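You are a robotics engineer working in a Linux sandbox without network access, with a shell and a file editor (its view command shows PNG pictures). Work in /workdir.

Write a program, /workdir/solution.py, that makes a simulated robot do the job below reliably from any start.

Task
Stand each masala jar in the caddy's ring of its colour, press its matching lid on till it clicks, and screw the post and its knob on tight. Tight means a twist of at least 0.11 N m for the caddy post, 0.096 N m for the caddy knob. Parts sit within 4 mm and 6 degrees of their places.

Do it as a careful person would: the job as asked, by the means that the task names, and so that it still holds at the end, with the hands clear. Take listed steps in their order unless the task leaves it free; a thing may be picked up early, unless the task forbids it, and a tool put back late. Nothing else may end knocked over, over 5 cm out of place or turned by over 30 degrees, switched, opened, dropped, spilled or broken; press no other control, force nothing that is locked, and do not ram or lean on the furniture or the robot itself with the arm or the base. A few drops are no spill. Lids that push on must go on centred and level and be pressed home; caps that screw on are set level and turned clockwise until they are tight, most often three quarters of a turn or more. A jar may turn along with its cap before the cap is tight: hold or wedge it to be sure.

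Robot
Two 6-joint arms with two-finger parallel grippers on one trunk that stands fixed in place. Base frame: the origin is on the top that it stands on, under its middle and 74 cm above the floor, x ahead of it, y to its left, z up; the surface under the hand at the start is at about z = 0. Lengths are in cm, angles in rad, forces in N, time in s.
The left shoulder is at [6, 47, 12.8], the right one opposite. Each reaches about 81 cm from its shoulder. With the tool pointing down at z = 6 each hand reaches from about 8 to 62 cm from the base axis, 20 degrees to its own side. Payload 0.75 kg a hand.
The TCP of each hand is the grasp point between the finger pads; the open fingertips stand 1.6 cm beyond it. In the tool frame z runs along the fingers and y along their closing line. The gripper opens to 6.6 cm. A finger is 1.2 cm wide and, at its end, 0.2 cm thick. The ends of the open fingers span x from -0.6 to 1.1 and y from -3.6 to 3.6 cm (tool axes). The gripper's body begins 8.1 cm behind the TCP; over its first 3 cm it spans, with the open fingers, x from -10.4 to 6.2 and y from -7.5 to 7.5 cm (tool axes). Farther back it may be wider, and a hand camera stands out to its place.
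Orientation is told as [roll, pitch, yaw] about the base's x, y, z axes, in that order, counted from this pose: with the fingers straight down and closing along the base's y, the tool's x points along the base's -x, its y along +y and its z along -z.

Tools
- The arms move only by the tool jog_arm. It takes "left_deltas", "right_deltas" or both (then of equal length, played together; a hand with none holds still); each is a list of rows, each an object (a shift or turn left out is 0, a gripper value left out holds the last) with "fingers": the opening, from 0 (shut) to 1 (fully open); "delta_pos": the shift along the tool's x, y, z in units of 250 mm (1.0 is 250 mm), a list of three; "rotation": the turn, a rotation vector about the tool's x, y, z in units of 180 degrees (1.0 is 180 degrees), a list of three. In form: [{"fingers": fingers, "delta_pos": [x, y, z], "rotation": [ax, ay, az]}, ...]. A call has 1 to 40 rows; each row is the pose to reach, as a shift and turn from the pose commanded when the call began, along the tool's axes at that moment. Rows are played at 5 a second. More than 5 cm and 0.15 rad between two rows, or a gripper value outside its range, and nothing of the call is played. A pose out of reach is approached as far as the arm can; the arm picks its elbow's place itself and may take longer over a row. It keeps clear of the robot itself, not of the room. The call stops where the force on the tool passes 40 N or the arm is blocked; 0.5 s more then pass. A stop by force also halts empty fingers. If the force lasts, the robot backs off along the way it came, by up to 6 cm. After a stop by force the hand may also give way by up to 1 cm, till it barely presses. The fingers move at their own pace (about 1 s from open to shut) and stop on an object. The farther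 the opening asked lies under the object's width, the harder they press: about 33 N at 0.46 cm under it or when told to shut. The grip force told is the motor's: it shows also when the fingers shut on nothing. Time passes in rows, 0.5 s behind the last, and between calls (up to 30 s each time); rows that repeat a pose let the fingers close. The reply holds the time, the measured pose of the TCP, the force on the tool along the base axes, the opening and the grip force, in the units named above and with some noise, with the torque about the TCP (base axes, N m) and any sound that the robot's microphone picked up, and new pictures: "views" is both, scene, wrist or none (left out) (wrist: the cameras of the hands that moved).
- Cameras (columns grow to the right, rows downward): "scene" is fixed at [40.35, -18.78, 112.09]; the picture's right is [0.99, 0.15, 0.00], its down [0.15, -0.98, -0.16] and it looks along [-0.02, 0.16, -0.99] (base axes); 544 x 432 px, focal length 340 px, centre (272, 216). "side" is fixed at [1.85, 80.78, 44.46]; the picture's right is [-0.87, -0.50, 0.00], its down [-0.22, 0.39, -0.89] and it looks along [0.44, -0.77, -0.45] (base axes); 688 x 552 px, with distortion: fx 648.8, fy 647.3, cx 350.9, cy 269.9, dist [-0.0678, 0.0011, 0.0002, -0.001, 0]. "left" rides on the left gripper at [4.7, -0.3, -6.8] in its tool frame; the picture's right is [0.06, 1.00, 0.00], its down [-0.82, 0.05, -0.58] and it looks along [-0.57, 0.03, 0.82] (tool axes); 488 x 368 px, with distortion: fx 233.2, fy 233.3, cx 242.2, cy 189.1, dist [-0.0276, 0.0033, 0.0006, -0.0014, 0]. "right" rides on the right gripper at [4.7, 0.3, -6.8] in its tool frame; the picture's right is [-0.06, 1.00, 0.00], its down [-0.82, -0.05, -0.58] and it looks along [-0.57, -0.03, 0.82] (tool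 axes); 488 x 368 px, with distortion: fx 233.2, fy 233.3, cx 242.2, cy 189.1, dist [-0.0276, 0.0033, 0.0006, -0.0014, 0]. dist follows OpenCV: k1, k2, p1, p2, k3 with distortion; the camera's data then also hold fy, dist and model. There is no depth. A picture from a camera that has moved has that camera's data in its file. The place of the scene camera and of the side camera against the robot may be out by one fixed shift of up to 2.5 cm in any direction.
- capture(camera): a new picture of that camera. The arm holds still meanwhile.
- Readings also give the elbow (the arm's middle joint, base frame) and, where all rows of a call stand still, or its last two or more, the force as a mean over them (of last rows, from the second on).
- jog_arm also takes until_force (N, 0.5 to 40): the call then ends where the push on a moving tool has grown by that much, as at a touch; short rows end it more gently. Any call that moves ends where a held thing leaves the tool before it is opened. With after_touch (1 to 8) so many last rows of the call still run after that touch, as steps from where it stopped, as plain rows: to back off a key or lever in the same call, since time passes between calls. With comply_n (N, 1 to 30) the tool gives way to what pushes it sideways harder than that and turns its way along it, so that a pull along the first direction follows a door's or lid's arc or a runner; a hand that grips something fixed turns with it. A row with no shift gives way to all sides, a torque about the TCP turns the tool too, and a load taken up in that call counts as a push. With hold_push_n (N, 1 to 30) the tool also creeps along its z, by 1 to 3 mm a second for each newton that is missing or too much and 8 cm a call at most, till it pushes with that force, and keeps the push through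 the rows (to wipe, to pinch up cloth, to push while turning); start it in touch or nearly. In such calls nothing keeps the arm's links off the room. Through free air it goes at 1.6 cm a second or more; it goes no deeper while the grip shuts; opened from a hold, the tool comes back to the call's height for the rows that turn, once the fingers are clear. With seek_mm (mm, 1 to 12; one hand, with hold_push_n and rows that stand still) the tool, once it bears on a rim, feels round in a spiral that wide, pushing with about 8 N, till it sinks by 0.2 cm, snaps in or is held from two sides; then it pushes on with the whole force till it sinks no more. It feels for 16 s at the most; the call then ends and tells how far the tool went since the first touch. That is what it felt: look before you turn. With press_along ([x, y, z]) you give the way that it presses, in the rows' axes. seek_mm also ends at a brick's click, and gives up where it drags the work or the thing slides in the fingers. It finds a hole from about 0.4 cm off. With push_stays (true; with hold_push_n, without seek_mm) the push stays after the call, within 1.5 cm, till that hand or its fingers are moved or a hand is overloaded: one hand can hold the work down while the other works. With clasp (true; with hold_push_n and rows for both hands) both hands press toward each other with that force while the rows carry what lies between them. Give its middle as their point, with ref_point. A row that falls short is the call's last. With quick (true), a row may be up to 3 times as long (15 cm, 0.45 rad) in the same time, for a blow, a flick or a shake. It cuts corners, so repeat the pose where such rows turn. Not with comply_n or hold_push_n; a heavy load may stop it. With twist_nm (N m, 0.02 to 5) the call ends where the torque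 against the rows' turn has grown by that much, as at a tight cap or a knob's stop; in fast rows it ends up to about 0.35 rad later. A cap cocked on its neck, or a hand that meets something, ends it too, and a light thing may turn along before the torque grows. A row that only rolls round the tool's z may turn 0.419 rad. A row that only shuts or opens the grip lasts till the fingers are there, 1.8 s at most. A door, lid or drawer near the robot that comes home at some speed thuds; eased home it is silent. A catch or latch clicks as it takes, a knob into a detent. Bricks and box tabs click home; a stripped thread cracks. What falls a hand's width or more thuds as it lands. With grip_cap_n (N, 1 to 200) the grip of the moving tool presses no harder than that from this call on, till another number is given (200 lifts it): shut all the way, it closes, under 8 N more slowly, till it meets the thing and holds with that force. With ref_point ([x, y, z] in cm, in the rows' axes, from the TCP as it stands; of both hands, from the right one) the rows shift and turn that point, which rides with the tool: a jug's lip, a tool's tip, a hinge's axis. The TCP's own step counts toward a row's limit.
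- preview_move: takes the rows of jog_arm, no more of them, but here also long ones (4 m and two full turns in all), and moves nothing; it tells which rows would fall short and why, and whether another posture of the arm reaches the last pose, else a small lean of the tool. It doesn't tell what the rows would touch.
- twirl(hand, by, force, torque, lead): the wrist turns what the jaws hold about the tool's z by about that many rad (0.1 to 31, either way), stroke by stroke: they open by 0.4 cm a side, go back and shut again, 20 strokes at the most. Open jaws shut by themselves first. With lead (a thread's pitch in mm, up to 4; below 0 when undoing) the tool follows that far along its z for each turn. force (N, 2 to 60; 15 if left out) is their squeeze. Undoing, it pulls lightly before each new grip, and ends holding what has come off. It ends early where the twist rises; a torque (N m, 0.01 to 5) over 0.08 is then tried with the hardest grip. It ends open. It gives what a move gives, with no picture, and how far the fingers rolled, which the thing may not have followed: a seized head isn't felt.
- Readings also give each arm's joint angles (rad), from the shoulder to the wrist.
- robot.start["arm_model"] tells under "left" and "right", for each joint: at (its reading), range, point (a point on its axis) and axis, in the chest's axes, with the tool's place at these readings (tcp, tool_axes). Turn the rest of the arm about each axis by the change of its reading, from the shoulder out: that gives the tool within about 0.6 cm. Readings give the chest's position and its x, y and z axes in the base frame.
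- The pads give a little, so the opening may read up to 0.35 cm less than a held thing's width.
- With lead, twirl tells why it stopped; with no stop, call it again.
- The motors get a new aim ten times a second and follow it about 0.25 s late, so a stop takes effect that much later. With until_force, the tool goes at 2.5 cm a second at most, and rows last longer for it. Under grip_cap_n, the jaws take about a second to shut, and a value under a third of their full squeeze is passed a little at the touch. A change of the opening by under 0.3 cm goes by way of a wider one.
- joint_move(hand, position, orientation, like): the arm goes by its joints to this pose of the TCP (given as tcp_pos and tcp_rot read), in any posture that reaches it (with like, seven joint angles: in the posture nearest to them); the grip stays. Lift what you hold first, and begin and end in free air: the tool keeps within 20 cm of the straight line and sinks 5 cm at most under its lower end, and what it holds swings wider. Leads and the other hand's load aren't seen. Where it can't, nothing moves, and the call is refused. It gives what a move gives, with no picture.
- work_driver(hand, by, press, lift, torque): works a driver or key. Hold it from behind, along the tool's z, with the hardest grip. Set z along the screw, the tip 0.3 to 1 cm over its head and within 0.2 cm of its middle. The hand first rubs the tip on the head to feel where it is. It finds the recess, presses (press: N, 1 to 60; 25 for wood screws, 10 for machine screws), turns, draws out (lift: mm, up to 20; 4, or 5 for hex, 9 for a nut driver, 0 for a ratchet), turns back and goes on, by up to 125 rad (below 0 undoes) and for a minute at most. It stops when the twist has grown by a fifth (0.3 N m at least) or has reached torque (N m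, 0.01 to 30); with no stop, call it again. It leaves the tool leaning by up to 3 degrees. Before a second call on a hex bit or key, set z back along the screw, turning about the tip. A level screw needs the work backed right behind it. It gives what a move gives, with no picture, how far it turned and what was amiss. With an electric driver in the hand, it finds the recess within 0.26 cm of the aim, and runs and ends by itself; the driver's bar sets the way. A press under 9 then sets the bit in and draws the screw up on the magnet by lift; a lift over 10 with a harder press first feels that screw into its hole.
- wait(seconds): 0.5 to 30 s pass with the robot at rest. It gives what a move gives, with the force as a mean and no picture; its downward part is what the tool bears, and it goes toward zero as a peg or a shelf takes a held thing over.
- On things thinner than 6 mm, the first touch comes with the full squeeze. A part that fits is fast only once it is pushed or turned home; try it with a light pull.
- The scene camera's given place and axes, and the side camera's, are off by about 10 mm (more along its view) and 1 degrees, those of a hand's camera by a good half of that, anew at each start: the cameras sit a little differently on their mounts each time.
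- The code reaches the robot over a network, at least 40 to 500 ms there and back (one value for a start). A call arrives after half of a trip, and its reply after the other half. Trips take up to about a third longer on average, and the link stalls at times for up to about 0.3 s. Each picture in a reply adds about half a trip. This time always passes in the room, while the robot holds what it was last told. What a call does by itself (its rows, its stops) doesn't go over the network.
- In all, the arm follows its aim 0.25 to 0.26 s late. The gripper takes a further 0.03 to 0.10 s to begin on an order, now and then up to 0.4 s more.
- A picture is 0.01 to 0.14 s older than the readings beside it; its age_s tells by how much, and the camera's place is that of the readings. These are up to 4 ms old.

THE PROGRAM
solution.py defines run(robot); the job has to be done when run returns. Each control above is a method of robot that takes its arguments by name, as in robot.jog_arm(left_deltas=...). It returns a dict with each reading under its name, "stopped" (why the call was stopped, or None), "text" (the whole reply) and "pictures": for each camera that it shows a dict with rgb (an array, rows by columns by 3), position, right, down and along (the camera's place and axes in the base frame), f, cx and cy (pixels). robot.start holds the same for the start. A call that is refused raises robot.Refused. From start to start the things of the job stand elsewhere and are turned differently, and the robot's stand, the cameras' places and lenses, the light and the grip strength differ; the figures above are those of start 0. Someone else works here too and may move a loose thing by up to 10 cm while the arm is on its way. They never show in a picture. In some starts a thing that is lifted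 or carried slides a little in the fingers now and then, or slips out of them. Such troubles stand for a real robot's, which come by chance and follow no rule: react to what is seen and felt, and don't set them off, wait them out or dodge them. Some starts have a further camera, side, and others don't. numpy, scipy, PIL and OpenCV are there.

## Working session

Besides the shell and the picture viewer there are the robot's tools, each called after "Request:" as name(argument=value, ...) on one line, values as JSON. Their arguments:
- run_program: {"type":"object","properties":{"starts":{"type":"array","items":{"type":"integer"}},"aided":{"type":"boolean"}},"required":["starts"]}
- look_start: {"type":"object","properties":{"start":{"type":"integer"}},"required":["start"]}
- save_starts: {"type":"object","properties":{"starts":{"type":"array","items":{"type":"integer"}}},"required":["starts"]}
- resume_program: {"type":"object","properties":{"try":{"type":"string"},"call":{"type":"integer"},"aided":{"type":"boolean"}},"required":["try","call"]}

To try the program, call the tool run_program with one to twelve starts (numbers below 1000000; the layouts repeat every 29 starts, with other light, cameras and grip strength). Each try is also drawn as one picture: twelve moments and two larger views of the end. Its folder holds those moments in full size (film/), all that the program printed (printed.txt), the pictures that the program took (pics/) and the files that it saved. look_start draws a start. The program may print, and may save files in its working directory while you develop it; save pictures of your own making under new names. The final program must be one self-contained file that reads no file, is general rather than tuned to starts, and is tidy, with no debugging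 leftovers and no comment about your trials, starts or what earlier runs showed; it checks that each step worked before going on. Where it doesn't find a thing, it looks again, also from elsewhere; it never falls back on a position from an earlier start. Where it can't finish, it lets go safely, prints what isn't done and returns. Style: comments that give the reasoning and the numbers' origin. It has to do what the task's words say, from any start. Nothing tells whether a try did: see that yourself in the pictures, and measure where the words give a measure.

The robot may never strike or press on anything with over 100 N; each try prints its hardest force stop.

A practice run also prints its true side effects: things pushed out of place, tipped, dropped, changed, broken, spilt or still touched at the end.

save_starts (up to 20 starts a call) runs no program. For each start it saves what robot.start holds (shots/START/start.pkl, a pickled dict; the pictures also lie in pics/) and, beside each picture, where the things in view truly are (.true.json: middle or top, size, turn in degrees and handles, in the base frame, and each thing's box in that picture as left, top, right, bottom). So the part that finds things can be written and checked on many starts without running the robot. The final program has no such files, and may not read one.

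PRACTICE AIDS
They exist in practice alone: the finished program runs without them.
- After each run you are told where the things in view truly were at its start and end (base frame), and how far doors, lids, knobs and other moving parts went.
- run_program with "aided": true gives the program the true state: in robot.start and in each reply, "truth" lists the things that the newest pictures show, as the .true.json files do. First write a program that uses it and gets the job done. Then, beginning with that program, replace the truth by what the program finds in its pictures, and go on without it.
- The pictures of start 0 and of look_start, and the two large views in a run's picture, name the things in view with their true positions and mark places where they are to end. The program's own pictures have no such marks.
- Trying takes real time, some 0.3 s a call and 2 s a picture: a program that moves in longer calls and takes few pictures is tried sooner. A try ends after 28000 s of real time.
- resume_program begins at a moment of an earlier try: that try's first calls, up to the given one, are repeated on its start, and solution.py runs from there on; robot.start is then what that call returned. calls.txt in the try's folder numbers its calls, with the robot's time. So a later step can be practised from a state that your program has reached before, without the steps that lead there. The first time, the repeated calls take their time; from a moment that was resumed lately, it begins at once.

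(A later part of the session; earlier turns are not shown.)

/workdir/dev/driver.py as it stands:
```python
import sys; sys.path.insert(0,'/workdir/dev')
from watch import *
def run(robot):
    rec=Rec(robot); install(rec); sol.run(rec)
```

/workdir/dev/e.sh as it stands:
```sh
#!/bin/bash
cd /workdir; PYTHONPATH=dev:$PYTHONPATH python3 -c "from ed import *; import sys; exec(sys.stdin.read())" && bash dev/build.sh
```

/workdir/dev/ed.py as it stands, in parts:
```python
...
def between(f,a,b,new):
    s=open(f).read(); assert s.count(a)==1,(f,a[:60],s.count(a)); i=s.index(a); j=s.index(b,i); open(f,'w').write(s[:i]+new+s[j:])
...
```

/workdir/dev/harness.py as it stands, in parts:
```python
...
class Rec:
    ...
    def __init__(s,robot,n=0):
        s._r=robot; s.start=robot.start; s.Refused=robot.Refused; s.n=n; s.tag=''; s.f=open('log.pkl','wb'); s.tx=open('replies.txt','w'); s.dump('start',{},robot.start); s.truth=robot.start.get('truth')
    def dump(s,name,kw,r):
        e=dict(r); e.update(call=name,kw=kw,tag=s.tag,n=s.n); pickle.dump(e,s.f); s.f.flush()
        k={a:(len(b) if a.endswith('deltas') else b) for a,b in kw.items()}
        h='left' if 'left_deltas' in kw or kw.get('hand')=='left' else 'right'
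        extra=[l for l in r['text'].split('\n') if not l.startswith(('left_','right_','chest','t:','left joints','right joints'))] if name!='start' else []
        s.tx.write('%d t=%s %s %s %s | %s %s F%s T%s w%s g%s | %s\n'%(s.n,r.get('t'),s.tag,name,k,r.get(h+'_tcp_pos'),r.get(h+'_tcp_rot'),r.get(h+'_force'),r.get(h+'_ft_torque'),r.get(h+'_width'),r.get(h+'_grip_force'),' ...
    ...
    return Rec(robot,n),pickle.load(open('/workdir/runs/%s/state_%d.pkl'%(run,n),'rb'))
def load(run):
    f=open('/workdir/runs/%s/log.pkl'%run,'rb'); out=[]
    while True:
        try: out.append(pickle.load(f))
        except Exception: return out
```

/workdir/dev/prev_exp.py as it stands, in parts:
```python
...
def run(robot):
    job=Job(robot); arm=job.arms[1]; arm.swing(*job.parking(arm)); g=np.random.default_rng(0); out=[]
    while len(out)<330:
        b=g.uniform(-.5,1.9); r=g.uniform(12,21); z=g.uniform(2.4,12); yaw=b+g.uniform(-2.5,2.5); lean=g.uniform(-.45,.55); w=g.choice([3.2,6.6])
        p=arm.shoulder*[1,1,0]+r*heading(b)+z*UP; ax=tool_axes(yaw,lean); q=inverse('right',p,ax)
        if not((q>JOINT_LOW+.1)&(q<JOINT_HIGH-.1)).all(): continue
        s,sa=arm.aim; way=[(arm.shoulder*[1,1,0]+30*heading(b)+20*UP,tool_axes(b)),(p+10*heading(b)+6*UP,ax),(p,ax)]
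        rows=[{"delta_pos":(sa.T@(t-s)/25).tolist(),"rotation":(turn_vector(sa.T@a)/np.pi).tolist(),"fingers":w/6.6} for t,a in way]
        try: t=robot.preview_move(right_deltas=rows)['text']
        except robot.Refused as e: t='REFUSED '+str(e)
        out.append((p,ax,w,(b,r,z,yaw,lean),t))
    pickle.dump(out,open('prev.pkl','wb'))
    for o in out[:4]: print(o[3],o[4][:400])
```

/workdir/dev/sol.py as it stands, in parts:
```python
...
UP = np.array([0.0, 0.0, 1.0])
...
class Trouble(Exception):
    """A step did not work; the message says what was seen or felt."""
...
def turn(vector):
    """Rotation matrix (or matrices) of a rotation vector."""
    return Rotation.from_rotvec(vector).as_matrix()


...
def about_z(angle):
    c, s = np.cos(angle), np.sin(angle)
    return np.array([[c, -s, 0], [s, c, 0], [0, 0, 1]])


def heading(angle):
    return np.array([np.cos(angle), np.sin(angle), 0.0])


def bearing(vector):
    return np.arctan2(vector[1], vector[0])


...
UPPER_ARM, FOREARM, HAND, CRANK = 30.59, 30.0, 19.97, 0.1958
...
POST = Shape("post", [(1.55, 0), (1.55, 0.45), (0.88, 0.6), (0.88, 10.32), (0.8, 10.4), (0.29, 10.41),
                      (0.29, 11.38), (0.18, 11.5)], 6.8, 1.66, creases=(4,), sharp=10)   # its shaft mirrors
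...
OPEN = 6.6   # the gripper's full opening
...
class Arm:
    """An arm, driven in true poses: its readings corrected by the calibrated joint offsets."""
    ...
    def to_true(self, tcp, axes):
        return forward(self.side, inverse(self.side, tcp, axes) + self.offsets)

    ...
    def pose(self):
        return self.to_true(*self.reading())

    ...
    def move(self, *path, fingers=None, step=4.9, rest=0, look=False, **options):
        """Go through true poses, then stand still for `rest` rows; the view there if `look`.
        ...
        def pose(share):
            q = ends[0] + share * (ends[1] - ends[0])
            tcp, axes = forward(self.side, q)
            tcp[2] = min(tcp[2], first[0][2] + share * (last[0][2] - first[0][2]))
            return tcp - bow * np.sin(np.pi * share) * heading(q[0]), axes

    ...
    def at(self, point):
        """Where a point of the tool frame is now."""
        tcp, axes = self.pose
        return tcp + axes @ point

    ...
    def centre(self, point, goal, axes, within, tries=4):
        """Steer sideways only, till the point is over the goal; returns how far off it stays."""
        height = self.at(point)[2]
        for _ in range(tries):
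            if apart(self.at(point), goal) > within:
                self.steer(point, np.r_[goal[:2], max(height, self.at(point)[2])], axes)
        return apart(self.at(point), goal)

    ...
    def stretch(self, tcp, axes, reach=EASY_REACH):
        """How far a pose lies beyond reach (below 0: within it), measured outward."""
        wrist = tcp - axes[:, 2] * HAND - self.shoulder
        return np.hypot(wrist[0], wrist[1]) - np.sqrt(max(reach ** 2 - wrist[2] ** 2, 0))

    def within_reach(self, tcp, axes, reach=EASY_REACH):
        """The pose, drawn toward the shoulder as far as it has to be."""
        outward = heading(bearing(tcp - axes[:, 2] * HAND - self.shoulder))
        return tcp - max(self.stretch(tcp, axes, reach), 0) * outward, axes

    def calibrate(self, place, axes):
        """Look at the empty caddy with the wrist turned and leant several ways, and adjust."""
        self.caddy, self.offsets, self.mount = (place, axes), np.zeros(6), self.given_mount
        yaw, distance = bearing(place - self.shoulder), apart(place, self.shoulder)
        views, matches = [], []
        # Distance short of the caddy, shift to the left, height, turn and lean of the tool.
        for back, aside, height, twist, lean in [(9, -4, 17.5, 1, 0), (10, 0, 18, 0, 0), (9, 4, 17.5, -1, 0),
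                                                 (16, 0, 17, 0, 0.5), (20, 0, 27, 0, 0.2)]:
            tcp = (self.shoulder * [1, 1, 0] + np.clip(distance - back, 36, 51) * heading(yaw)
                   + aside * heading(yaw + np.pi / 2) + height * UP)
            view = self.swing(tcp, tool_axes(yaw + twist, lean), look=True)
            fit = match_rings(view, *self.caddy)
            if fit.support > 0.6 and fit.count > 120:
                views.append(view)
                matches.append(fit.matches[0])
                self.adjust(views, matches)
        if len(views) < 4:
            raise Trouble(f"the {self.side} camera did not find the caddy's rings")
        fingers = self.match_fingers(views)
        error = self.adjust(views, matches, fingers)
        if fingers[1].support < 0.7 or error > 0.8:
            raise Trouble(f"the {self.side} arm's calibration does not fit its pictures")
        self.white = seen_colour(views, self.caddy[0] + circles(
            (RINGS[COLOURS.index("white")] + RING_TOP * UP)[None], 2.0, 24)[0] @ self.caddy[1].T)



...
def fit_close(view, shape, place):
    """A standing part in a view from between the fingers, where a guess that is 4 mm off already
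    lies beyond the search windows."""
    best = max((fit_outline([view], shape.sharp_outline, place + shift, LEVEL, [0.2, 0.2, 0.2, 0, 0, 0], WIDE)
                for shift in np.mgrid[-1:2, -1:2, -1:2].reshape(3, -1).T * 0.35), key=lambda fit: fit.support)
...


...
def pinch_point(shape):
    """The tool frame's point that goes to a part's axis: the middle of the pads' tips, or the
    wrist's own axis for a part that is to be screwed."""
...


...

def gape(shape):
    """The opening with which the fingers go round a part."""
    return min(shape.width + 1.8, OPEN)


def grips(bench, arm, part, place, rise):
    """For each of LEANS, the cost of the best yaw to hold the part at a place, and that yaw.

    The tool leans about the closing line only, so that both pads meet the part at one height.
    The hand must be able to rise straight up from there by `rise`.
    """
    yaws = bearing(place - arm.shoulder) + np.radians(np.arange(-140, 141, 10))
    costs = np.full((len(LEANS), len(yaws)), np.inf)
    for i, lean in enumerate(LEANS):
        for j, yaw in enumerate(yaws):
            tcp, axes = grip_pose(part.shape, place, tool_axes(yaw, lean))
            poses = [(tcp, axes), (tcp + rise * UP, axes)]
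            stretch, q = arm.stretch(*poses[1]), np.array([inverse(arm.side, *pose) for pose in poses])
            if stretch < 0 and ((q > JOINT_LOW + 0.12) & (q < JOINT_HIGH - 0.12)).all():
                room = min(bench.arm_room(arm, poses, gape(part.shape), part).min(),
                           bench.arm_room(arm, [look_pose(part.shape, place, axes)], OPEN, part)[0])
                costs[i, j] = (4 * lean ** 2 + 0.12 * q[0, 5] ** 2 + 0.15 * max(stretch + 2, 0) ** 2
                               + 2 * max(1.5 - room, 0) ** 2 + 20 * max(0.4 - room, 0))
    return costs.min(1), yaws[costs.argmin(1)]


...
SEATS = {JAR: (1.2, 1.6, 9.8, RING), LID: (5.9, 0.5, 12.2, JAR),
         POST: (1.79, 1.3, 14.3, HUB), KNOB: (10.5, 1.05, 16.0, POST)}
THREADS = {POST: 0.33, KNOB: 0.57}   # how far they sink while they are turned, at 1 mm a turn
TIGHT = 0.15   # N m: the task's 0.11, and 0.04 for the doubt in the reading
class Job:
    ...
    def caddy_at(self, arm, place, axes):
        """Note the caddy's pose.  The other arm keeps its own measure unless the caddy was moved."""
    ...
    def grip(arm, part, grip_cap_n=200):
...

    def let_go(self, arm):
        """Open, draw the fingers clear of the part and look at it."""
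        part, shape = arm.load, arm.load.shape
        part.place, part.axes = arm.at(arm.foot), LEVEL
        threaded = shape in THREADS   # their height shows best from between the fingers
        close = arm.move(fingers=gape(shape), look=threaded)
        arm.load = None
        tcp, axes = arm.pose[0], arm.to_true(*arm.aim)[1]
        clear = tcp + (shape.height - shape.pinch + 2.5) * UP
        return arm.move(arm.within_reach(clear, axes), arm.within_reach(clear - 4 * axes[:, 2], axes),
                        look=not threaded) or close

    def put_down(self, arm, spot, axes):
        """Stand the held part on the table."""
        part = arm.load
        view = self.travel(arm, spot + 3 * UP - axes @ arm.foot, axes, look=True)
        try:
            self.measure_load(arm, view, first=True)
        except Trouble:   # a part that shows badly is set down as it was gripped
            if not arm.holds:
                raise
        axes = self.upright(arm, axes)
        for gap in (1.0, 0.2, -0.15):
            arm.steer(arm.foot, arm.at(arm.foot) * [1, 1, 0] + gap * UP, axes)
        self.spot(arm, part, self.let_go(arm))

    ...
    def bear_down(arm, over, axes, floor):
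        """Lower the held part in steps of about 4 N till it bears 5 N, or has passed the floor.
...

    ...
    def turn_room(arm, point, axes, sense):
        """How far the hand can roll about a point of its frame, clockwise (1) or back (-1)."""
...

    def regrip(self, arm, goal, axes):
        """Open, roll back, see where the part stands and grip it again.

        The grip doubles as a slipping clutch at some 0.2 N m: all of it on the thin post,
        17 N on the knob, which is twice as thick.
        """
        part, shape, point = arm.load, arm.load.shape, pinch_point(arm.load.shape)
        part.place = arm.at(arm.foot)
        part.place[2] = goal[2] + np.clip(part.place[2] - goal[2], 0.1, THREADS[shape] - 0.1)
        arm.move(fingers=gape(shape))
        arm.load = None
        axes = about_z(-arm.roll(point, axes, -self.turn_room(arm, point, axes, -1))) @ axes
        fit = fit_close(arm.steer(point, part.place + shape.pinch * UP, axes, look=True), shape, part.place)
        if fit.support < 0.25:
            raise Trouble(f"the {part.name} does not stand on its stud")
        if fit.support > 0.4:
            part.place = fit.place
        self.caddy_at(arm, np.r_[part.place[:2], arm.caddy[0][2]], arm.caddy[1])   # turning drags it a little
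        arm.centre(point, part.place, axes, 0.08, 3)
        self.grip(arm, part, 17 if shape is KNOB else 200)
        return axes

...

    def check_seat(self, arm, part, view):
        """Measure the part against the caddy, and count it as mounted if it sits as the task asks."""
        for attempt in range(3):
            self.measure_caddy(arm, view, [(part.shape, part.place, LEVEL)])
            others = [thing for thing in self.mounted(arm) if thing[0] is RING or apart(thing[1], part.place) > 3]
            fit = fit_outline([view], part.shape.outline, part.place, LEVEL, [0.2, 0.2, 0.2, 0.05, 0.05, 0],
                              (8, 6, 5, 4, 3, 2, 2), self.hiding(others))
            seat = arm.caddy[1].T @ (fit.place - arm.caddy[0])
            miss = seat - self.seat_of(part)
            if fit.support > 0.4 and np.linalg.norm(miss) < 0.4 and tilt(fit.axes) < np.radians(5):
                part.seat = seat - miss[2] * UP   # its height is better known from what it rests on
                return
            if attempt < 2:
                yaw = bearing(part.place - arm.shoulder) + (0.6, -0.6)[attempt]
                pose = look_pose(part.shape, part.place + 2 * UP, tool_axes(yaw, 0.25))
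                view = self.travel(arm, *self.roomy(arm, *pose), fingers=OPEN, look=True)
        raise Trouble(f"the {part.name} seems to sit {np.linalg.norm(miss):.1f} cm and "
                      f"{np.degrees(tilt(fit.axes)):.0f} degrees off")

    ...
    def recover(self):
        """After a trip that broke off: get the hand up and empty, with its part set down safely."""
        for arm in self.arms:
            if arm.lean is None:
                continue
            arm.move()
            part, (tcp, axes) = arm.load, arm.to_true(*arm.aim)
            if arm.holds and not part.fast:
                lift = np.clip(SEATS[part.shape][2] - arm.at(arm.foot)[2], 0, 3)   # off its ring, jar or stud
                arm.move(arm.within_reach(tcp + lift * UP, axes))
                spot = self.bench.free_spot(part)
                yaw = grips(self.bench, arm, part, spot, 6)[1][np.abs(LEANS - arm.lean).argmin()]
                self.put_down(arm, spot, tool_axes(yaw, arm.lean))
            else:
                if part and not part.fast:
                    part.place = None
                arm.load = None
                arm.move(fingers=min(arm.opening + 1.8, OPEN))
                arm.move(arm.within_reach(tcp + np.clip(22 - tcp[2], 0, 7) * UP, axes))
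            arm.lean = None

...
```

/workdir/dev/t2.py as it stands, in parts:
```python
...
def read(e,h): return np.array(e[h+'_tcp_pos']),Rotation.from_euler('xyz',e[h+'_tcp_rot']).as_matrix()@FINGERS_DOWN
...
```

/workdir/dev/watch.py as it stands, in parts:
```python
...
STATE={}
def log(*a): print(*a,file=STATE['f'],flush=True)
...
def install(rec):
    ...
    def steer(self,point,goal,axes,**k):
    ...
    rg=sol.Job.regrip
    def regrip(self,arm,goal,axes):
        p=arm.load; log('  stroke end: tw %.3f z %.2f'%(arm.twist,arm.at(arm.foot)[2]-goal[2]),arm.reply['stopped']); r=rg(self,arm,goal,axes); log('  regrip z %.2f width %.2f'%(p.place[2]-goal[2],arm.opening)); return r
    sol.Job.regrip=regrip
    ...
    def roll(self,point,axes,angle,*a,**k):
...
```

```bash
cd /workdir; for r in 031_start104 031_start105 031_start106; do echo $r; grep -A1 "'grip_cap_n': 17" runs/$r/replies.txt | grep -v '^--' | cut -c1-200 | sed 's/jog_arm//; s/right_deltas//'; done | head -64
```

```text
031_start104
439 t=834.6 screw  {'': 1, 'grip_cap_n': 17} | [39.39, -6.76, 15.69] [-0.065, -0.054, -2.962] F[-0.6, -0.8, 3.0] T[-0.22, 0.01, -0.04] w3.65 g15.7 | 
440 t=842.9 screw  {'': 34, 'twist_nm': 0.1} | [39.4, -6.71, 15.6] [-0.07, 0.052, -1.569] F[-1.3, -2.1, 2.1] T[-0.16, 0.02, 0.04] w3.65 g15.3 | 
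445 t=855.6 screw  {'': 1, 'grip_cap_n': 17} | [39.44, -6.77, 14.86] [-0.063, -0.059, -2.96] F[-3.0, -2.4, -1.3] T[0.17, -0.12, -0.02] w3.39 g16.4 | 
446 t=856.5 recover  {'': 1} | [39.44, -6.77, 14.86] [-0.063, -0.059, -2.96] F[-2.5, -1.3, -0.8] T[0.19, -0.08, -0.02] w3.39 g15.9 | 
460 t=888.2 screw  {'': 1, 'grip_cap_n': 17} | [39.23, -6.84, 15.34] [-0.063, -0.061, -2.963] F[1.4, 0.2, 0.7] T[0.26, -0.09, -0.03] w3.61 g16.3 | 
461 t=895.7 screw  {'': 34, 'twist_nm': 0.1} | [39.2, -6.95, 15.33] [-0.079, 0.045, -1.576] F[5.0, 4.4, 3.3] T[-0.12, 0.18, 0.05] w3.61 g16.5 | 
465 t=907.4 screw  {'': 1, 'grip_cap_n': 17} | [39.37, -6.91, 15.36] [-0.063, -0.057, -2.965] F[3.5, 3.1, 0.1] T[0.02, -0.07, -0.04] w3.66 g16.3 | 
466 t=915.3 screw  {'': 34, 'twist_nm': 0.1} | [39.01, -6.97, 15.33] [-0.073, 0.047, -1.576] F[-2.0, -1.9, -2.4] T[0.05, 0.03, 0.03] w3.65 g16.5 | 
471 t=928.1 screw  {'': 1, 'grip_cap_n': 17} | [39.08, -7.17, 14.79] [-0.061, -0.063, -2.965] F[6.2, 6.6, 2.2] T[-0.01, 0.11, 0.05] w3.46 g16.2 | 
472 t=937.2 screw  {'': 34, 'twist_nm': 0.1} | [38.97, -7.24, 14.71] [-0.08, 0.047, -1.571] F[3.0, 4.3, 0.2] T[-0.05, 0.03, 0.04] w3.43 g16.3 | 
477 t=950.1 screw  {'': 1, 'grip_cap_n': 17} | [38.84, -7.3, 14.82] [-0.061, -0.068, -2.964] F[4.2, 3.6, 0.4] T[-0.08, 0.15, 0.02] w3.48 g16.7 | 
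478 t=959.3 screw  {'': 34, 'twist_nm': 0.1} | [38.8, -7.4, 14.7] [-0.082, 0.047, -1.571] F[2.3, 3.2, 0.7] T[-0.08, 0.21, 0.02] w3.47 g16.2 | 
484 t=973.0 screw  {'': 1, 'grip_cap_n': 17} | [38.79, -7.3, 14.83] [-0.063, -0.061, -2.967] F[0.7, -0.7, -1.3] T[0.21, -0.1, 0.04] w3.54 g15.7 | 
485 t=980.5 screw  {'': 34, 'twist_nm': 0.1} | [38.66, -7.32, 14.71] [-0.077, 0.047, -1.572] F[3.8, 4.1, 0.8] T[-0.06, 0.15, 0.05] w3.53 g16.0 | 
489 t=992.5 screw  {'': 1, 'grip_cap_n': 17} | [38.79, -7.3, 15.13] [-0.063, -0.059, -2.969] F[0.8, 1.0, -0.2] T[-0.09, 0.02, 0.05] w3.65 g16.1 | 
490 t=997.8 screw  {'': 34, 'twist_nm': 0.1} | [38.57, -7.36, 15.06] [0.066, 0.059, 0.22] F[-0.4, -1.5, -0.2] T[0.12, -0.03, -0.21] w3.63 g16.3 | stopped in row 23 (right hand): the
498 t=1011.0 screw  {'': 1, 'grip_cap_n': 17} | [38.78, -7.32, 15.39] [-0.072, -0.056, -2.956] F[-3.1, -2.7, 0.9] T[0.23, -0.12, -0.05] w3.64 g14.4 | 
499 t=1012.0 screw  {'': 1} | [38.8, -7.31, 15.39] [-0.066, -0.059, -3.03] F[2.8, 3.3, 2.3] T[-0.15, 0.17, 0.2] w3.64 g14.5 | 
031_start105
490 t=919.0 screw  {'': 1, 'grip_cap_n': 17} | [39.75, -6.19, 15.1] [0.025, 0.029, -2.927] F[-1.1, -0.7, 0.2] T[-0.02, -0.15, 0.01] w3.5 g16.3 | 
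491 t=926.4 screw  {'': 34, 'twist_nm': 0.1} | [39.73, -6.17, 15.01] [0.031, -0.019, -1.532] F[-0.8, -0.3, -0.5] T[0.15, 0.01, 0.02] w3.5 g16.4 | 
510 t=970.3 screw  {'': 1, 'grip_cap_n': 17} | [39.45, -6.37, 14.88] [0.029, 0.026, -2.934] F[-2.1, -3.5, -5.3] T[0.36, -0.21, -0.01] w3.46 g15.9 | 
511 t=977.8 screw  {'': 34, 'twist_nm': 0.1} | [39.42, -6.73, 14.78] [0.025, -0.03, -1.541] F[3.5, 3.4, 3.8] T[-0.1, 0.37, 0.05] w3.44 g15.8 | 
515 t=989.8 screw  {'': 1, 'grip_cap_n': 17} | [39.43, -6.6, 14.79] [0.028, 0.03, -2.93] F[1.1, 1.2, -0.1] T[0.12, -0.07, 0.0] w3.51 g16.4 | 
516 t=997.2 screw  {'': 34, 'twist_nm': 0.1} | [39.26, -6.69, 14.73] [0.026, -0.023, -1.541] F[-2.9, -5.9, -2.5] T[0.15, -0.1, 0.03] w3.51 g16.5 | 
520 t=1009.0 screw  {'': 1, 'grip_cap_n': 17} | [39.32, -6.77, 14.62] [0.028, 0.026, -2.93] F[-2.5, -3.0, -4.1] T[0.26, -0.2, 0.0] w3.44 g16.4 | 
521 t=1016.5 screw  {'': 34, 'twist_nm': 0.1} | [39.16, -6.79, 14.56] [0.025, -0.025, -1.539] F[-3.8, -4.1, -3.7] T[0.1, -0.01, 0.04] w3.44 g16.0 | 
527 t=1030.4 screw  {'': 1, 'grip_cap_n': 17} | [39.22, -6.86, 14.6] [0.024, 0.026, -2.929] F[7.7, 9.0, 2.0] T[-0.24, 0.06, 0.01] w3.47 g14.7 | 
528 t=1037.9 screw  {'': 34, 'twist_nm': 0.1} | [39.02, -6.94, 14.54] [0.03, -0.023, -1.538] F[3.5, 5.6, -0.5] T[-0.08, 0.17, 0.03] w3.47 g14.7 | 
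532 t=1049.9 screw  {'': 1, 'grip_cap_n': 17} | [39.05, -6.97, 14.66] [0.026, 0.03, -2.93] F[2.0, 1.2, -0.8] T[0.13, -0.1, 0.02] w3.52 g15.3 | 
533 t=1057.4 screw  {'': 34, 'twist_nm': 0.1} | [38.98, -7.0, 14.6] [0.031, -0.023, -1.536] F[-5.6, -6.3, -3.2] T[0.13, -0.21, 0.08] w3.52 g14.9 | 
538 t=1070.3 screw  {'': 1, 'grip_cap_n': 17} | [39.06, -7.03, 14.6] [0.023, 0.03, -2.929] F[2.5, 2.8, 0.4] T[0.0, -0.11, -0.03] w3.52 g15.0 | 
539 t=1076.2 screw  {'': 34, 'twist_nm': 0.1} | [38.95, -7.03, 14.54] [-0.012, -0.035, -0.14] F[1.3, 2.4, 1.3] T[-0.04, 0.13, -0.18] w3.52 g15.8 | stopped in row 26 (right hand): th
545 t=1087.9 screw  {'': 1, 'grip_cap_n': 17} | [39.01, -7.04, 15.18] [0.023, 0.035, -2.929] F[-4.1, -5.6, -0.1] T[0.17, -0.06, 0.01] w3.65 g15.5 | 
546 t=1088.8 screw  {'': 1} | [39.01, -7.04, 15.17] [0.019, 0.035, -3.002] F[1.5, 0.8, -0.2] T[-0.1, 0.15, 0.2] w3.65 g15.1 | 
031_start106
438 t=825.9 screw  {'': 1, 'grip_cap_n': 17} | [39.78, -10.72, 15.51] [0.037, 0.07, -2.995] F[-2.3, -1.5, 0.5] T[-0.08, -0.09, -0.01] w3.66 g15.8 | 
439 t=834.6 screw  {'': 34, 'twist_nm': 0.1} | [39.65, -10.63, 15.4] [0.075, -0.018, -1.609] F[1.5, 1.6, -0.3] T[-0.1, -0.11, 0.01] w3.66 g16.3 | 
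443 t=846.7 screw  {'': 1, 'grip_cap_n': 17} | [39.75, -10.72, 15.19] [0.033, 0.072, -3.0] F[-0.3, -0.1, 0.6] T[0.04, -0.12, 0.04] w3.65 g14.9 | 
444 t=854.2 screw  {'': 34, 'twist_nm': 0.1} | [39.67, -10.67, 15.09] [0.074, -0.019, -1.609] F[-1.0, -1.3, -0.4] T[0.03, -0.23, 0.09] w3.65 g15.4 | 
448 t=866.1 screw  {'': 1, 'grip_cap_n': 17} | [39.62, -10.72, 15.1] [0.038, 0.068, -3.0] F[0.8, 1.8, 6.7] T[-0.18, 0.1, -0.01] w3.63 g15.2 | 
449 t=874.0 screw  {'': 34, 'twist_nm': 0.1} | [39.68, -10.77, 15.03] [0.072, -0.026, -1.606] F[-1.3, -1.9, 3.4] T[-0.06, -0.1, 0.05] w3.63 g14.8 | 
453 t=886.1 screw  {'': 1, 'grip_cap_n': 17} | [39.73, -10.72, 14.93] [0.037, 0.068, -3.001] F[-2.5, -2.1, 0.0] T[0.25, -0.01, -0.03] w3.64 g16.1 | 
454 t=893.6 screw  {'': 34, 'twist_nm': 0.1} | [39.66, -10.63, 14.87] [0.072, -0.024, -1.604] F[1.3, 1.9, 0.2] T[-0.11, 0.0, 0.03] w3.64 g15.7 | 
458 t=905.4 screw  {'': 1, 'grip_cap_n': 17} | [39.7, -10.73, 14.82] [0.04, 0.068, -3.0] F[-2.2, -3.2, -0.2] T[0.1, -0.17, 0.06] w3.64 g15.0 | 
459 t=912.9 screw  {'': 34, 'twist_nm': 0.1} | [39.66, -10.66, 14.74] [0.072, -0.024, -1.611] F[1.0, 1.2, 0.8] T[-0.08, 0.11, -0.01] w3.64 g14.7 | 
466 t=927.3 screw  {'': 1, 'grip_cap_n': 17} | [39.74, -10.7, 14.84] [0.037, 0.068, -2.997] F[3.1, 3.3, 6.9] T[-0.24, 0.14, -0.03] w3.69 g14.5 | 
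467 t=934.8 screw  {'': 34, 'twist_nm': 0.1} | [39.66, -10.66, 14.78] [0.073, -0.023, -1.606] F[2.8, 2.9, 4.8] T[-0.2, 0.08, 0.04] w3.69 g14.7 | 
471 t=946.6 screw  {'': 1, 'grip_cap_n': 17} | [39.72, -10.72, 14.72] [0.038, 0.068, -3.002] F[-3.3, -4.3, -0.3] T[0.11, -0.18, 0.02] w3.62 g15.7 | 
472 t=954.1 screw  {'': 34, 'twist_nm': 0.1} | [39.65, -10.67, 14.65] [0.071, -0.024, -1.609] F[-0.1, 0.6, -0.7] T[-0.06, 0.16, 0.03] w3.62 g15.1 | 
476 t=966.1 screw  {'': 1, 'grip_cap_n': 17} | [39.71, -10.71, 14.52] [0.038, 0.066, -2.998] F[0.8, 1.4, -0.1] T[-0.19, -0.02, -0.06] w3.58 g16.4 | 
477 t=971.8 screw  {'': 34, 'twist_nm': 0.1} | [39.61, -10.73, 14.44] [-0.024, -0.068, -0.101] F[2.0, 2.3, 1.4] T[0.14, 0.0, -0.17] w3.52 g15.3 | stopped in row 25 (right hand): the
485 t=985.1 screw  {'': 1, 'grip_cap_n': 17} | [39.77, -10.7, 14.48] [0.04, 0.066, -2.986] F[0.1, -0.6, -0.8] T[0.12, 0.01, 0.01] w3.56 g14.9 | 
486 t=986.0 screw  {'': 1} | [39.78, -10.7, 14.48] [0.035, 0.068, -3.058] F[-1.6, -1.2, -0.6] T[0.12, -0.11, 0.18] w3.56 g15.0 | 
```

```bash
cd /workdir; cat > solution.py <<'EOF'
import sys; sys.path.insert(0,'/workdir/dev')
from watch import *
def run(robot):
    def show(r):
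        print(r['t'],r['right_tcp_pos'],r['right_tcp_rot'],r['right_force'],r['right_width'],r['right_joint angles'],r['stopped'],[l for l in r['text'].split('\n') if 'reach' in l or 'heard' in l])
    show(robot.start)
    r=robot.capture(camera='right'); show(r)
    robot.start['pictures']={'right':r['pictures']['right']}
    arm=Arm(robot,'right')
    print('stretch',arm.stretch(*arm.aim))
    tcp,axes=arm.aim
    arm.move(fingers=arm.opening+1.8,look=True); show(arm.reply)
    goal=arm.within_reach(tcp+7*UP,axes); print(goal[0])
    try: arm.move(goal,look=True)
    except Trouble as e: print(e)
    show(arm.reply)
EOF
```

```text
(no output)
```

Request:
resume_program(try="033_start108", call=429, aided=true)

```text
start 108: the program crashed; ended at 960 s after 1 calls; force stops 0; side effects: sc knob is still touched; picture: runs/034_start108/film.png
truly, at the start (base frame, cm): spice caddy middle [39.6, -1.5, 1.5], turned -90.0 degrees; masala jar middle [37.1, -22.5, 3.6], turned -90.0 degrees; masala jar middle [60.3, 45.5, 3.2], turned -23.0 degrees; masala jar middle [46.5, 36.1, 3.6], turned -61.0 degrees; masala jar middle [27.2, -42.0, 3.6], turned 29.0 degrees; masala jar middle [47.5, 20.5, 3.6], turned 91.0 degrees; masala jar middle [37.1, -41.5, 3.6], turned 110.0 degrees; masala jar middle [18.4, 22.5, 3.2], turned -108.0 degrees; masala jar middle [64.3, -30.1, 3.2], turned 157.0 degrees; masala jar lid middle [56.5, 29.8, 1.5], turned 177.0 degrees; masala jar lid middle [47.4, -37.6, 1.9], turned 100.0 degrees; masala jar lid middle [36.5, -50.8, 1.5], turned -179.0 degrees; masala jar lid middle [37.1, 38.5, 1.9], turned -90.0 degrees; masala jar lid middle [12.3, -29.8, 1.5], turned -118.0 degrees; masala jar lid middle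 [25.7, 36.2, 1.9], turned 83.0 degrees; masala jar lid middle [31.2, -31.0, 1.9], turned -31.0 degrees
truly, at the end (base frame, cm): spice caddy middle [39.0, -1.8, 1.5], turned -101.0 degrees; masala jar middle [47.9, -3.5, 4.4], turned -91.0 degrees; masala jar middle [44.2, -9.3, 4.4], turned 179.0 degrees; masala jar middle [37.3, -10.7, 4.4], turned -174.0 degrees; masala jar middle [31.5, -6.9, 4.4], turned 130.0 degrees; masala jar middle [30.1, -0.2, 4.4], turned 52.0 degrees; masala jar middle [33.9, 5.8, 4.4], turned 146.0 degrees; masala jar middle [40.7, 7.2, 4.4], turned -103.0 degrees; masala jar middle [46.6, 3.4, 4.4], turned -164.0 degrees; masala jar lid middle [47.9, -3.5, 8.6], turned 135.0 degrees; masala jar lid middle [44.2, -9.3, 8.6], turned 120.0 degrees; masala jar lid middle [37.3, -10.7, 8.6], turned -137.0 degrees; masala jar lid middle [31.5, -6.9, 8.6], turned -148.0 degrees; masala jar lid middle [30.1, -0.2, 8.6], turned -174.0 degrees; masala jar lid middle [33.9, 5.8, 8.6], turned 39.0 degrees; masala jar lid middle [40.7, 7.2, 8.6], turned -16.0 degrees
958.9 [39.5, -2.1, 13.37] [0.044, -0.092, 2.386] [0.1, 1.5, -3.1] 3.17 [0.895, 0.929, 0.0, 0.4, 0.099, 1.848, -1.466] None []
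Traceback (most recent call last):
  File "solution.py", line 7, in run
    r=robot.capture(camera='right'); show(r)
                                     ~~~~^^^
  File "solution.py", line 5, in show
    print(r['t'],r['right_tcp_pos'],r['right_tcp_rot'],r['right_force'],r['right_width'],r['right_joint angles'],r['stopped'],[l for l in r['text'].split('\n') if 'reach' in l or 'heard' in l])
          ~^^^^^
KeyError: 't'
```

```bash
cd /workdir; sed -i "s/r=robot.capture(camera='right'); show(r)/r=robot.capture(camera='right')/" solution.py
```

```text
(no output)
```

Request:
resume_program(try="033_start108", call=429, aided=true)

```text
start 108: the program ran to its end; ended at 964 s after 3 calls; force stops 0; side effects: sc knob is still touched; picture: runs/035_start108/film.png
truly, at the start (base frame, cm): spice caddy middle [39.6, -1.5, 1.5], turned -90.0 degrees; masala jar middle [37.1, -22.5, 3.6], turned -90.0 degrees; masala jar middle [60.3, 45.5, 3.2], turned -23.0 degrees; masala jar middle [46.5, 36.1, 3.6], turned -61.0 degrees; masala jar middle [27.2, -42.0, 3.6], turned 29.0 degrees; masala jar middle [47.5, 20.5, 3.6], turned 91.0 degrees; masala jar middle [37.1, -41.5, 3.6], turned 110.0 degrees; masala jar middle [18.4, 22.5, 3.2], turned -108.0 degrees; masala jar middle [64.3, -30.1, 3.2], turned 157.0 degrees; masala jar lid middle [56.5, 29.8, 1.5], turned 177.0 degrees; masala jar lid middle [47.4, -37.6, 1.9], turned 100.0 degrees; masala jar lid middle [36.5, -50.8, 1.5], turned -179.0 degrees; masala jar lid middle [37.1, 38.5, 1.9], turned -90.0 degrees; masala jar lid middle [12.3, -29.8, 1.5], turned -118.0 degrees; masala jar lid middle [25.7, 36.2, 1.9], turned 83.0 degrees; masala jar lid middle [31.2, -31.0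, 1.9], turned -31.0 degrees
truly, at the end (base frame, cm): spice caddy middle [38.2, -3.2, 2.0], turned -102.0 degrees; masala jar middle [47.1, -5.2, 5.0], turned -92.0 degrees; masala jar middle [43.2, -10.9, 4.7], turned 178.0 degrees; masala jar middle [36.3, -12.2, 4.5], turned -175.0 degrees; masala jar middle [30.5, -8.3, 4.5], turned 129.0 degrees; masala jar middle [29.3, -1.5, 4.7], turned 51.0 degrees; masala jar middle [33.2, 4.4, 5.0], turned 145.0 degrees; masala jar middle [40.0, 5.6, 5.2], turned -105.0 degrees; masala jar middle [45.8, 1.8, 5.2], turned -165.0 degrees; masala jar lid middle [47.0, -5.4, 9.2], turned 134.0 degrees; masala jar lid middle [43.1, -11.0, 8.9], turned 119.0 degrees; masala jar lid middle [36.2, -12.3, 8.6], turned -138.0 degrees; masala jar lid middle [30.4, -8.5, 8.7], turned -149.0 degrees; masala jar lid middle [29.2, -1.7, 8.9], turned -175.0 degrees; masala jar lid middle [33.1, 4.2, 9.2], turned 38.0 degrees; masala jar lid middle [39.9, 5.5, 9.4], turned -17.0 degrees
958.9 [39.5, -2.1, 13.37] [0.044, -0.092, 2.386] [0.1, 1.5, -3.1] 3.17 [0.895, 0.929, 0.0, 0.4, 0.099, 1.848, -1.466] None []
stretch 0.1438894282166885
961.5 [39.44, -2.22, 13.42] [0.047, -0.092, 2.384] [4.1, 5.4, 0.1] 4.96 [0.895, 0.923, 0.0, 0.407, 0.098, 1.85, -1.468] None []
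[37.508 -4.589 20.37 ]
963.5 [38.05, -4.53, 15.87] [0.131, -0.082, 2.37] [15.0, 17.4, -10.5] 4.99 [0.89, 0.864, 0.0, 0.44, 0.099, 1.958, -1.456] None []
```

```bash
cd /workdir; dev/e.sh <<'EOF'
sub(F,'''def gape(shape):
    """The opening with which the fingers go round a part."""
    return min(shape.width + 1.8, OPEN)
''','''def gape(width):
    """The opening with which the fingers go round a part."""
    return min(1.4 * width + 1.3, OPEN)
''')
s=open(F).read().replace('gape(part.shape)','gape(part.shape.width)'); open(F,'w').write(s)
s=open(G).read().replace('gape(shape)','gape(shape.width)'); open(G,'w').write(s)
sub(D,'''    def calibrate(self, place, axes):''','''    def rise(self, by):
        """Poses that take the fingers straight up, so that their pads hook under nothing.  Where
        the arm is too short for that, the tool leans."""
        tcp, axes = self.pose[0], self.to_true(*self.aim)[1]
        hinge = np.cross(heading(bearing(tcp - self.shoulder)), UP)
        return [(top, turn(hinge * max(self.stretch(top, axes), 0) / HAND) @ axes)
                for top in (tcp + by / 2 * UP, tcp + by * UP)]

    def calibrate(self, place, axes):''')
sub(G,'''        tcp, axes = arm.pose[0], arm.to_true(*arm.aim)[1]
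        clear = tcp + (shape.height - shape.pinch + 2.5) * UP
        return arm.move(arm.within_reach(clear, axes), arm.within_reach(clear - 4 * axes[:, 2], axes),
                        look=not threaded) or close
''','''        _, (tcp, axes) = way = arm.rise(shape.height - shape.pinch + 2.5)
        return arm.move(*way, arm.within_reach(tcp - 4 * axes[:, 2], axes), look=not threaded) or close
''')
sub(G,'''            part, (tcp, axes) = arm.load, arm.to_true(*arm.aim)
            if arm.holds and not part.fast:
                lift = np.clip(SEATS[part.shape][2] - arm.at(arm.foot)[2], 0, 3)   # off its ring, jar or stud
                arm.move(arm.within_reach(tcp + lift * UP, axes))
''','''            part = arm.load
            if arm.holds and not part.fast:
                arm.move(*arm.rise(np.clip(SEATS[part.shape][2] - arm.at(arm.foot)[2], 0, 3)))   # off its seat
''')
sub(G,'''                arm.move(fingers=min(arm.opening + 1.8, OPEN))
                arm.move(arm.within_reach(tcp + np.clip(22 - tcp[2], 0, 7) * UP, axes))
''','''                arm.move(fingers=gape(arm.opening))
                arm.move(*arm.rise(np.clip(22 - arm.pose[0][2], 0, 7)))
''')
between(G,'''    def regrip(self, arm, goal, axes):''','''    def check_seat''','''    def regrip(self, arm, goal, axes, squeeze):
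        """Open, roll back, see where the part stands and grip it again."""
        part, shape, point = arm.load, arm.load.shape, pinch_point(arm.load.shape)
        part.place = arm.at(arm.foot)
        part.place[2] = goal[2] + np.clip(part.place[2] - goal[2], 0.1, THREADS[shape] - 0.1)
        arm.move(fingers=gape(shape.width))
        arm.load = None
        # The freed hand sags, and 5 mm too low its pads would miss the knob's head.
        pinch = (shape.pinch + 0.7) * UP
        axes = about_z(-arm.roll(point, axes, -self.turn_room(arm, point, axes, -1),
                                 (arm.at(point) - part.place - pinch)[2])) @ axes
        fit = fit_close(arm.steer(point, part.place + pinch, axes, look=True), shape, part.place)
        if fit.support < 0.25:
            raise Trouble(f"the {part.name} does not stand on its stud")
        if fit.support > 0.4:
            part.place = fit.place
        self.caddy_at(arm, np.r_[part.place[:2], arm.caddy[0][2]], arm.caddy[1])   # turning drags it a little
        for _ in range(4):
            if abs(arm.at(point) - part.place - pinch)[2] > 0.5:
                arm.steer(point, part.place + pinch, axes)
        arm.centre(point, part.place, axes, 0.08, 3)
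        self.grip(arm, part, squeeze)
        return axes

    def screw(self, arm, goal, axes, planned):
        """Turn the part home, stroke by stroke, then creep on till it is tight.

        The first grip has the tilt that keeps the part upright; the later ones are as planned.
        The grip doubles as a clutch that slips at some 0.2 N m: that takes all of it on the thin
        post, and about 20 N on the knob.
        """
        part, turned = arm.load, 0
        while turned < 2 * np.pi * THREADS[part.shape] / 0.1 + 25:
            room = self.turn_room(arm, arm.foot, axes, 1)
            angle = arm.roll(arm.foot, axes, room, room / (2 * np.pi) * 0.1, twist_nm=0.09)   # 1 mm of pitch
            home, turned = angle < room or arm.twist > 0.07, turned + max(angle, 2)
            axes = self.regrip(arm, goal, about_z(bearing(axes[:, 1]) - bearing(planned[:, 1]) - angle) @ planned,
                               200 if part.shape is POST else 22 if home else 16)
            twists = [0]
            if home:   # a push keeps the caddy from turning along
                self.bear_down(arm, arm.at(arm.foot), axes, arm.at(arm.foot)[2] - 0.4)
            while home and len(twists) < 10 and twists[-1] < TIGHT:
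                axes = about_z(-arm.roll(arm.foot, axes, 0.07, rest=3)) @ axes
                twists.append(arm.twist)
            # A weak grip slips on the post sooner.  The knob's twist then finishes it, as that
            # passes through the post's thread as well.
            if twists[-1] >= TIGHT or part.shape is POST and np.median(twists[-5:]) > 0.08:
                return
        raise Trouble(f"the {part.name} turns without getting tight")

''')
EOF
python3 - <<'EOF'
s=open('/workdir/dev/watch.py').read()
s=s.replace("def regrip(self,arm,goal,axes):","def regrip(self,arm,goal,axes,*a):").replace("r=rg(self,arm,goal,axes); log('  regrip z %.2f width %.2f'%(p.place[2]-goal[2],arm.opening))","r=rg(self,arm,goal,axes,*a); log('  regrip z %.2f width %.2f foot %s'%(p.place[2]-goal[2],arm.opening,arm.foot),[(t['centre'],t['yaw']) for t in STATE['rec'].truth or [] if 'caddy' in t['name']])")
open('/workdir/dev/watch.py','w').write(s)
s=open('/workdir/dev/harness.py').read()
s=s.replace("s.f=open('log.pkl','wb')","s.f=None").replace("e=dict(r); e.update(call=name,kw=kw,tag=s.tag,n=s.n); pickle.dump(e,s.f); s.f.flush()","""e=dict(r); e.update(call=name,kw=kw,tag=s.tag,n=s.n)
        if s.f is None or s.f.tell()>30e6: s.f=open('log%04d.pkl'%s.n,'wb')
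        pickle.dump(e,s.f); s.f.flush()""")
s=s[:s.index("def load(run)")]+'''def load(run):
    import glob; out=[]
    for name in sorted(glob.glob('/workdir/runs/%s/log*.pkl'%run)):
        f=open(name,'rb')
        while True:
            try: out.append(pickle.load(f))
            except Exception: break
    return out
'''
open('/workdir/dev/harness.py','w').write(s)
EOF
timeout 200 python3 dev/dry.py 21 22; cp dev/driver.py solution.py
```

```text
21 trips 21 t 682 calls 400 high 30 room 0.98 white lid press_lid row 0/1 ball [ 0.8  -0.83  1.62] at [47.86 -1.81  8.63] furn 8.9 ['white jar']
```

Request:
run_program(starts=[103,108,109,110], aided=true)

```text
start 103: the program ran to its end; ended at 1041 s after 500 calls; force stops 0; side effects: none; picture: runs/036_start103/film.png
truly, at the start (base frame, cm): spice caddy middle [35.0, 4.1, 1.5], turned -92.0 degrees; masala jar middle [43.4, -18.3, 3.6], turned -22.0 degrees; masala jar middle [46.9, 24.5, 3.6], turned -50.0 degrees; masala jar middle [56.2, 40.6, 3.2], turned 52.0 degrees; masala jar middle [38.4, -36.8, 3.6], turned 6.0 degrees; masala jar middle [47.6, 52.7, 3.2], turned -124.0 degrees; masala jar middle [38.3, -46.4, 3.2], turned 175.0 degrees; masala jar middle [36.8, 27.9, 3.6], turned -25.0 degrees; masala jar middle [47.7, -30.2, 3.6], turned -9.0 degrees; masala jar lid middle [25.7, 30.6, 1.9], turned -81.0 degrees; masala jar lid middle [8.3, -29.3, 1.5], turned -176.0 degrees; masala jar lid middle [27.3, -36.5, 1.9], turned -90.0 degrees; masala jar lid middle [37.1, 43.5, 1.9], turned -90.0 degrees; masala jar lid middle [37.1, -27.0, 1.9], turned -90.0 degrees; masala jar lid middle [27.3, 43.5, 1.9], turned -90.0 degrees; masala jar lid middle [27.3, -17.5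, 1.9], turned -90.0 degrees
truly, at the end (base frame, cm): spice caddy middle [35.0, 4.2, 1.5], turned -92.0 degrees; masala jar middle [44.2, 3.9, 4.4], turned -4.0 degrees; masala jar middle [41.3, -2.5, 4.4], turned -120.0 degrees; masala jar middle [34.8, -5.0, 4.4], turned 39.0 degrees; masala jar middle [28.4, -1.9, 4.4], turned 102.0 degrees; masala jar middle [26.0, 4.3, 4.4], turned 165.0 degrees; masala jar middle [28.7, 10.8, 4.4], turned -124.0 degrees; masala jar middle [35.2, 13.2, 4.4], turned -42.0 degrees; masala jar middle [41.7, 10.5, 4.4], turned 83.0 degrees; masala jar lid middle [44.2, 3.9, 8.6], turned -88.0 degrees; masala jar lid middle [41.3, -2.5, 8.6], turned 45.0 degrees; masala jar lid middle [34.8, -5.0, 8.6], turned -58.0 degrees; masala jar lid middle [28.4, -1.9, 8.6], turned -147.0 degrees; masala jar lid middle [26.0, 4.3, 8.6], turned -53.0 degrees; masala jar lid middle [28.7, 10.8, 8.6], turned -132.0 degrees; masala jar lid middle [35.2, 13.2, 8.6], turned -33.0 degrees
Done: jars, lids, post and knob are in place.

start 108: the program ran to its end; ended at 1287 s after 552 calls; force stops 0; side effects: none; picture: runs/036_start108/film.png
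truly, at the start (base frame, cm): spice caddy middle [39.6, -1.5, 1.5], turned -90.0 degrees; masala jar middle [37.1, -22.5, 3.6], turned -90.0 degrees; masala jar middle [60.3, 45.5, 3.2], turned -23.0 degrees; masala jar middle [46.5, 36.1, 3.6], turned -61.0 degrees; masala jar middle [27.2, -42.0, 3.6], turned 29.0 degrees; masala jar middle [47.5, 20.5, 3.6], turned 91.0 degrees; masala jar middle [37.1, -41.5, 3.6], turned 110.0 degrees; masala jar middle [18.4, 22.5, 3.2], turned -108.0 degrees; masala jar middle [64.3, -30.1, 3.2], turned 157.0 degrees; masala jar lid middle [56.5, 29.8, 1.5], turned 177.0 degrees; masala jar lid middle [47.4, -37.6, 1.9], turned 100.0 degrees; masala jar lid middle [36.5, -50.8, 1.5], turned -179.0 degrees; masala jar lid middle [37.1, 38.5, 1.9], turned -90.0 degrees; masala jar lid middle [12.3, -29.8, 1.5], turned -118.0 degrees; masala jar lid middle [25.7, 36.2, 1.9], turned 83.0 degrees; masala jar lid middle [31.2, -31.0, 1.9], turned -31.0 degrees
truly, at the end (base frame, cm): spice caddy middle [38.8, -3.8, 1.5], turned -106.0 degrees; masala jar middle [47.5, -6.4, 4.4], turned -97.0 degrees; masala jar middle [43.3, -11.7, 4.4], turned -110.0 degrees; masala jar middle [36.4, -12.5, 4.4], turned -176.0 degrees; masala jar middle [30.8, -8.3, 4.4], turned 124.0 degrees; masala jar middle [30.1, -1.5, 4.4], turned 47.0 degrees; masala jar middle [34.2, 4.1, 4.4], turned 145.0 degrees; masala jar middle [41.2, 4.8, 4.4], turned -103.0 degrees; masala jar middle [46.7, 0.5, 4.4], turned -170.0 degrees; masala jar lid middle [47.5, -6.4, 8.6], turned 130.0 degrees; masala jar lid middle [43.3, -11.7, 8.6], turned 114.0 degrees; masala jar lid middle [36.4, -12.5, 8.6], turned -142.0 degrees; masala jar lid middle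 [30.8, -8.3, 8.6], turned -153.0 degrees; masala jar lid middle [30.1, -1.5, 8.6], turned -178.0 degrees; masala jar lid middle [34.2, 4.1, 8.6], turned 36.0 degrees; masala jar lid middle [41.2, 4.8, 8.6], turned 25.0 degrees
Done: jars, lids, post and knob are in place.

start 109: the program ran to its end; ended at 1033 s after 507 calls; force stops 0; side effects: none; picture: runs/036_start109/film.png
truly, at the start (base frame, cm): spice caddy middle [37.9, -6.1, 1.5], turned -89.0 degrees; masala jar middle [38.2, -32.3, 3.6], turned 76.0 degrees; masala jar middle [46.9, 14.5, 3.6], turned -50.0 degrees; masala jar middle [37.1, 24.0, 3.6], turned -10.0 degrees; masala jar middle [14.1, -32.5, 3.2], turned -64.0 degrees; masala jar middle [46.5, 31.4, 3.6], turned -148.0 degrees; masala jar middle [43.0, -39.9, 3.6], turned 86.0 degrees; masala jar middle [15.5, 9.9, 3.2], turned 84.0 degrees; masala jar middle [46.9, -27.5, 3.6], turned -170.0 degrees; masala jar lid middle [27.3, 24.0, 1.9], turned -90.0 degrees; masala jar lid middle [27.3, -37.0, 1.9], turned -90.0 degrees; masala jar lid middle [14.8, -20.7, 1.5], turned 174.0 degrees; masala jar lid middle [36.3, 46.4, 1.5], turned 38.0 degrees; masala jar lid middle [36.0, -55.9, 1.5], turned 94.0 degrees; masala jar lid middle [27.3, 33.5, 1.9], turned -90.0 degrees; masala jar lid middle [27.3, -27.5, 1.9], turned -90.0 degrees
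truly, at the end (base frame, cm): spice caddy middle [37.7, -6.5, 1.5], turned -90.0 degrees; masala jar middle [46.7, -6.5, 4.4], turned 123.0 degrees; masala jar middle [44.1, -12.9, 4.4], turned -123.0 degrees; masala jar middle [37.6, -15.5, 4.4], turned -86.0 degrees; masala jar middle [31.2, -12.8, 4.4], turned -2.0 degrees; masala jar middle [28.7, -6.5, 4.4], turned 155.0 degrees; masala jar middle [31.3, 0.0, 4.4], turned 126.0 degrees; masala jar middle [37.7, 2.7, 4.4], turned 102.0 degrees; masala jar middle [44.1, -0.1, 4.4], turned -145.0 degrees; masala jar lid middle [46.7, -6.5, 8.6], turned -157.0 degrees; masala jar lid middle [44.1, -12.9, 8.6], turned -71.0 degrees; masala jar lid middle [37.6, -15.5, 8.6], turned 148.0 degrees; masala jar lid middle [31.2, -12.8, 8.6], turned -63.0 degrees; masala jar lid middle [28.7, -6.5, 8.6], turned 168.0 degrees; masala jar lid middle [31.3, 0.0, 8.6], turned -121.0 degrees; masala jar lid middle [37.7, 2.7, 8.6], turned -78.0 degrees
Done: jars, lids, post and knob are in place.

start 110: the program ran to its end; ended at 1003 s after 494 calls; force stops 0; side effects: none; picture: runs/036_start110/film.png
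truly, at the start (base frame, cm): spice caddy middle [38.1, 3.4, 1.5], turned -88.0 degrees; masala jar middle [37.1, -17.5, 3.6], turned -90.0 degrees; masala jar middle [46.8, 26.4, 3.6], turned -49.0 degrees; masala jar middle [33.9, 36.0, 3.6], turned 46.0 degrees; masala jar middle [46.9, -27.0, 3.6], turned 30.0 degrees; masala jar middle [45.4, 40.5, 3.6], turned 3.0 degrees; masala jar middle [50.1, -49.4, 3.2], turned 137.0 degrees; masala jar middle [37.0, 26.3, 3.6], turned 151.0 degrees; masala jar middle [46.9, -17.5, 3.6], turned -170.0 degrees; masala jar lid middle [25.8, 45.6, 1.9], turned -142.0 degrees; masala jar lid middle [27.9, -45.9, 1.5], turned -128.0 degrees; masala jar lid middle [17.7, -30.9, 1.5], turned -121.0 degrees; masala jar lid middle [36.8, 45.3, 1.9], turned -89.0 degrees; masala jar lid middle [28.1, -25.7, 1.9], turned -83.0 degrees; masala jar lid middle [17.3, 29.6, 1.5], turned -165.0 degrees; masala jar lid middle [13.3, -8.6, 1.5], turned -107.0 degrees
truly, at the end (base frame, cm): spice caddy middle [37.6, 4.1, 1.5], turned -90.0 degrees; masala jar middle [46.7, 4.1, 4.4], turned -86.0 degrees; masala jar middle [44.1, -2.4, 4.4], turned -107.0 degrees; masala jar middle [37.6, -5.0, 4.4], turned 36.0 degrees; masala jar middle [31.2, -2.4, 4.4], turned 12.0 degrees; masala jar middle [28.5, 4.2, 4.4], turned -51.0 degrees; masala jar middle [31.2, 10.4, 4.4], turned -171.0 degrees; masala jar middle [37.7, 13.1, 4.4], turned 130.0 degrees; masala jar middle [44.1, 10.4, 4.4], turned -165.0 degrees; masala jar lid middle [46.7, 4.1, 8.6], turned 170.0 degrees; masala jar lid middle [44.1, -2.4, 8.6], turned -85.0 degrees; masala jar lid middle [37.6, -5.0, 8.6], turned 164.0 degrees; masala jar lid middle [31.2,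 -2.4, 8.6], turned -149.0 degrees; masala jar lid middle [28.5, 4.2, 8.6], turned -63.0 degrees; masala jar lid middle [31.2, 10.4, 8.6], turned -166.0 degrees; masala jar lid middle [37.7, 13.1, 8.6], turned -77.0 degrees
Trying again: the pink jar rests on its ring's rim.
Done: jars, lids, post and knob are in place.
```

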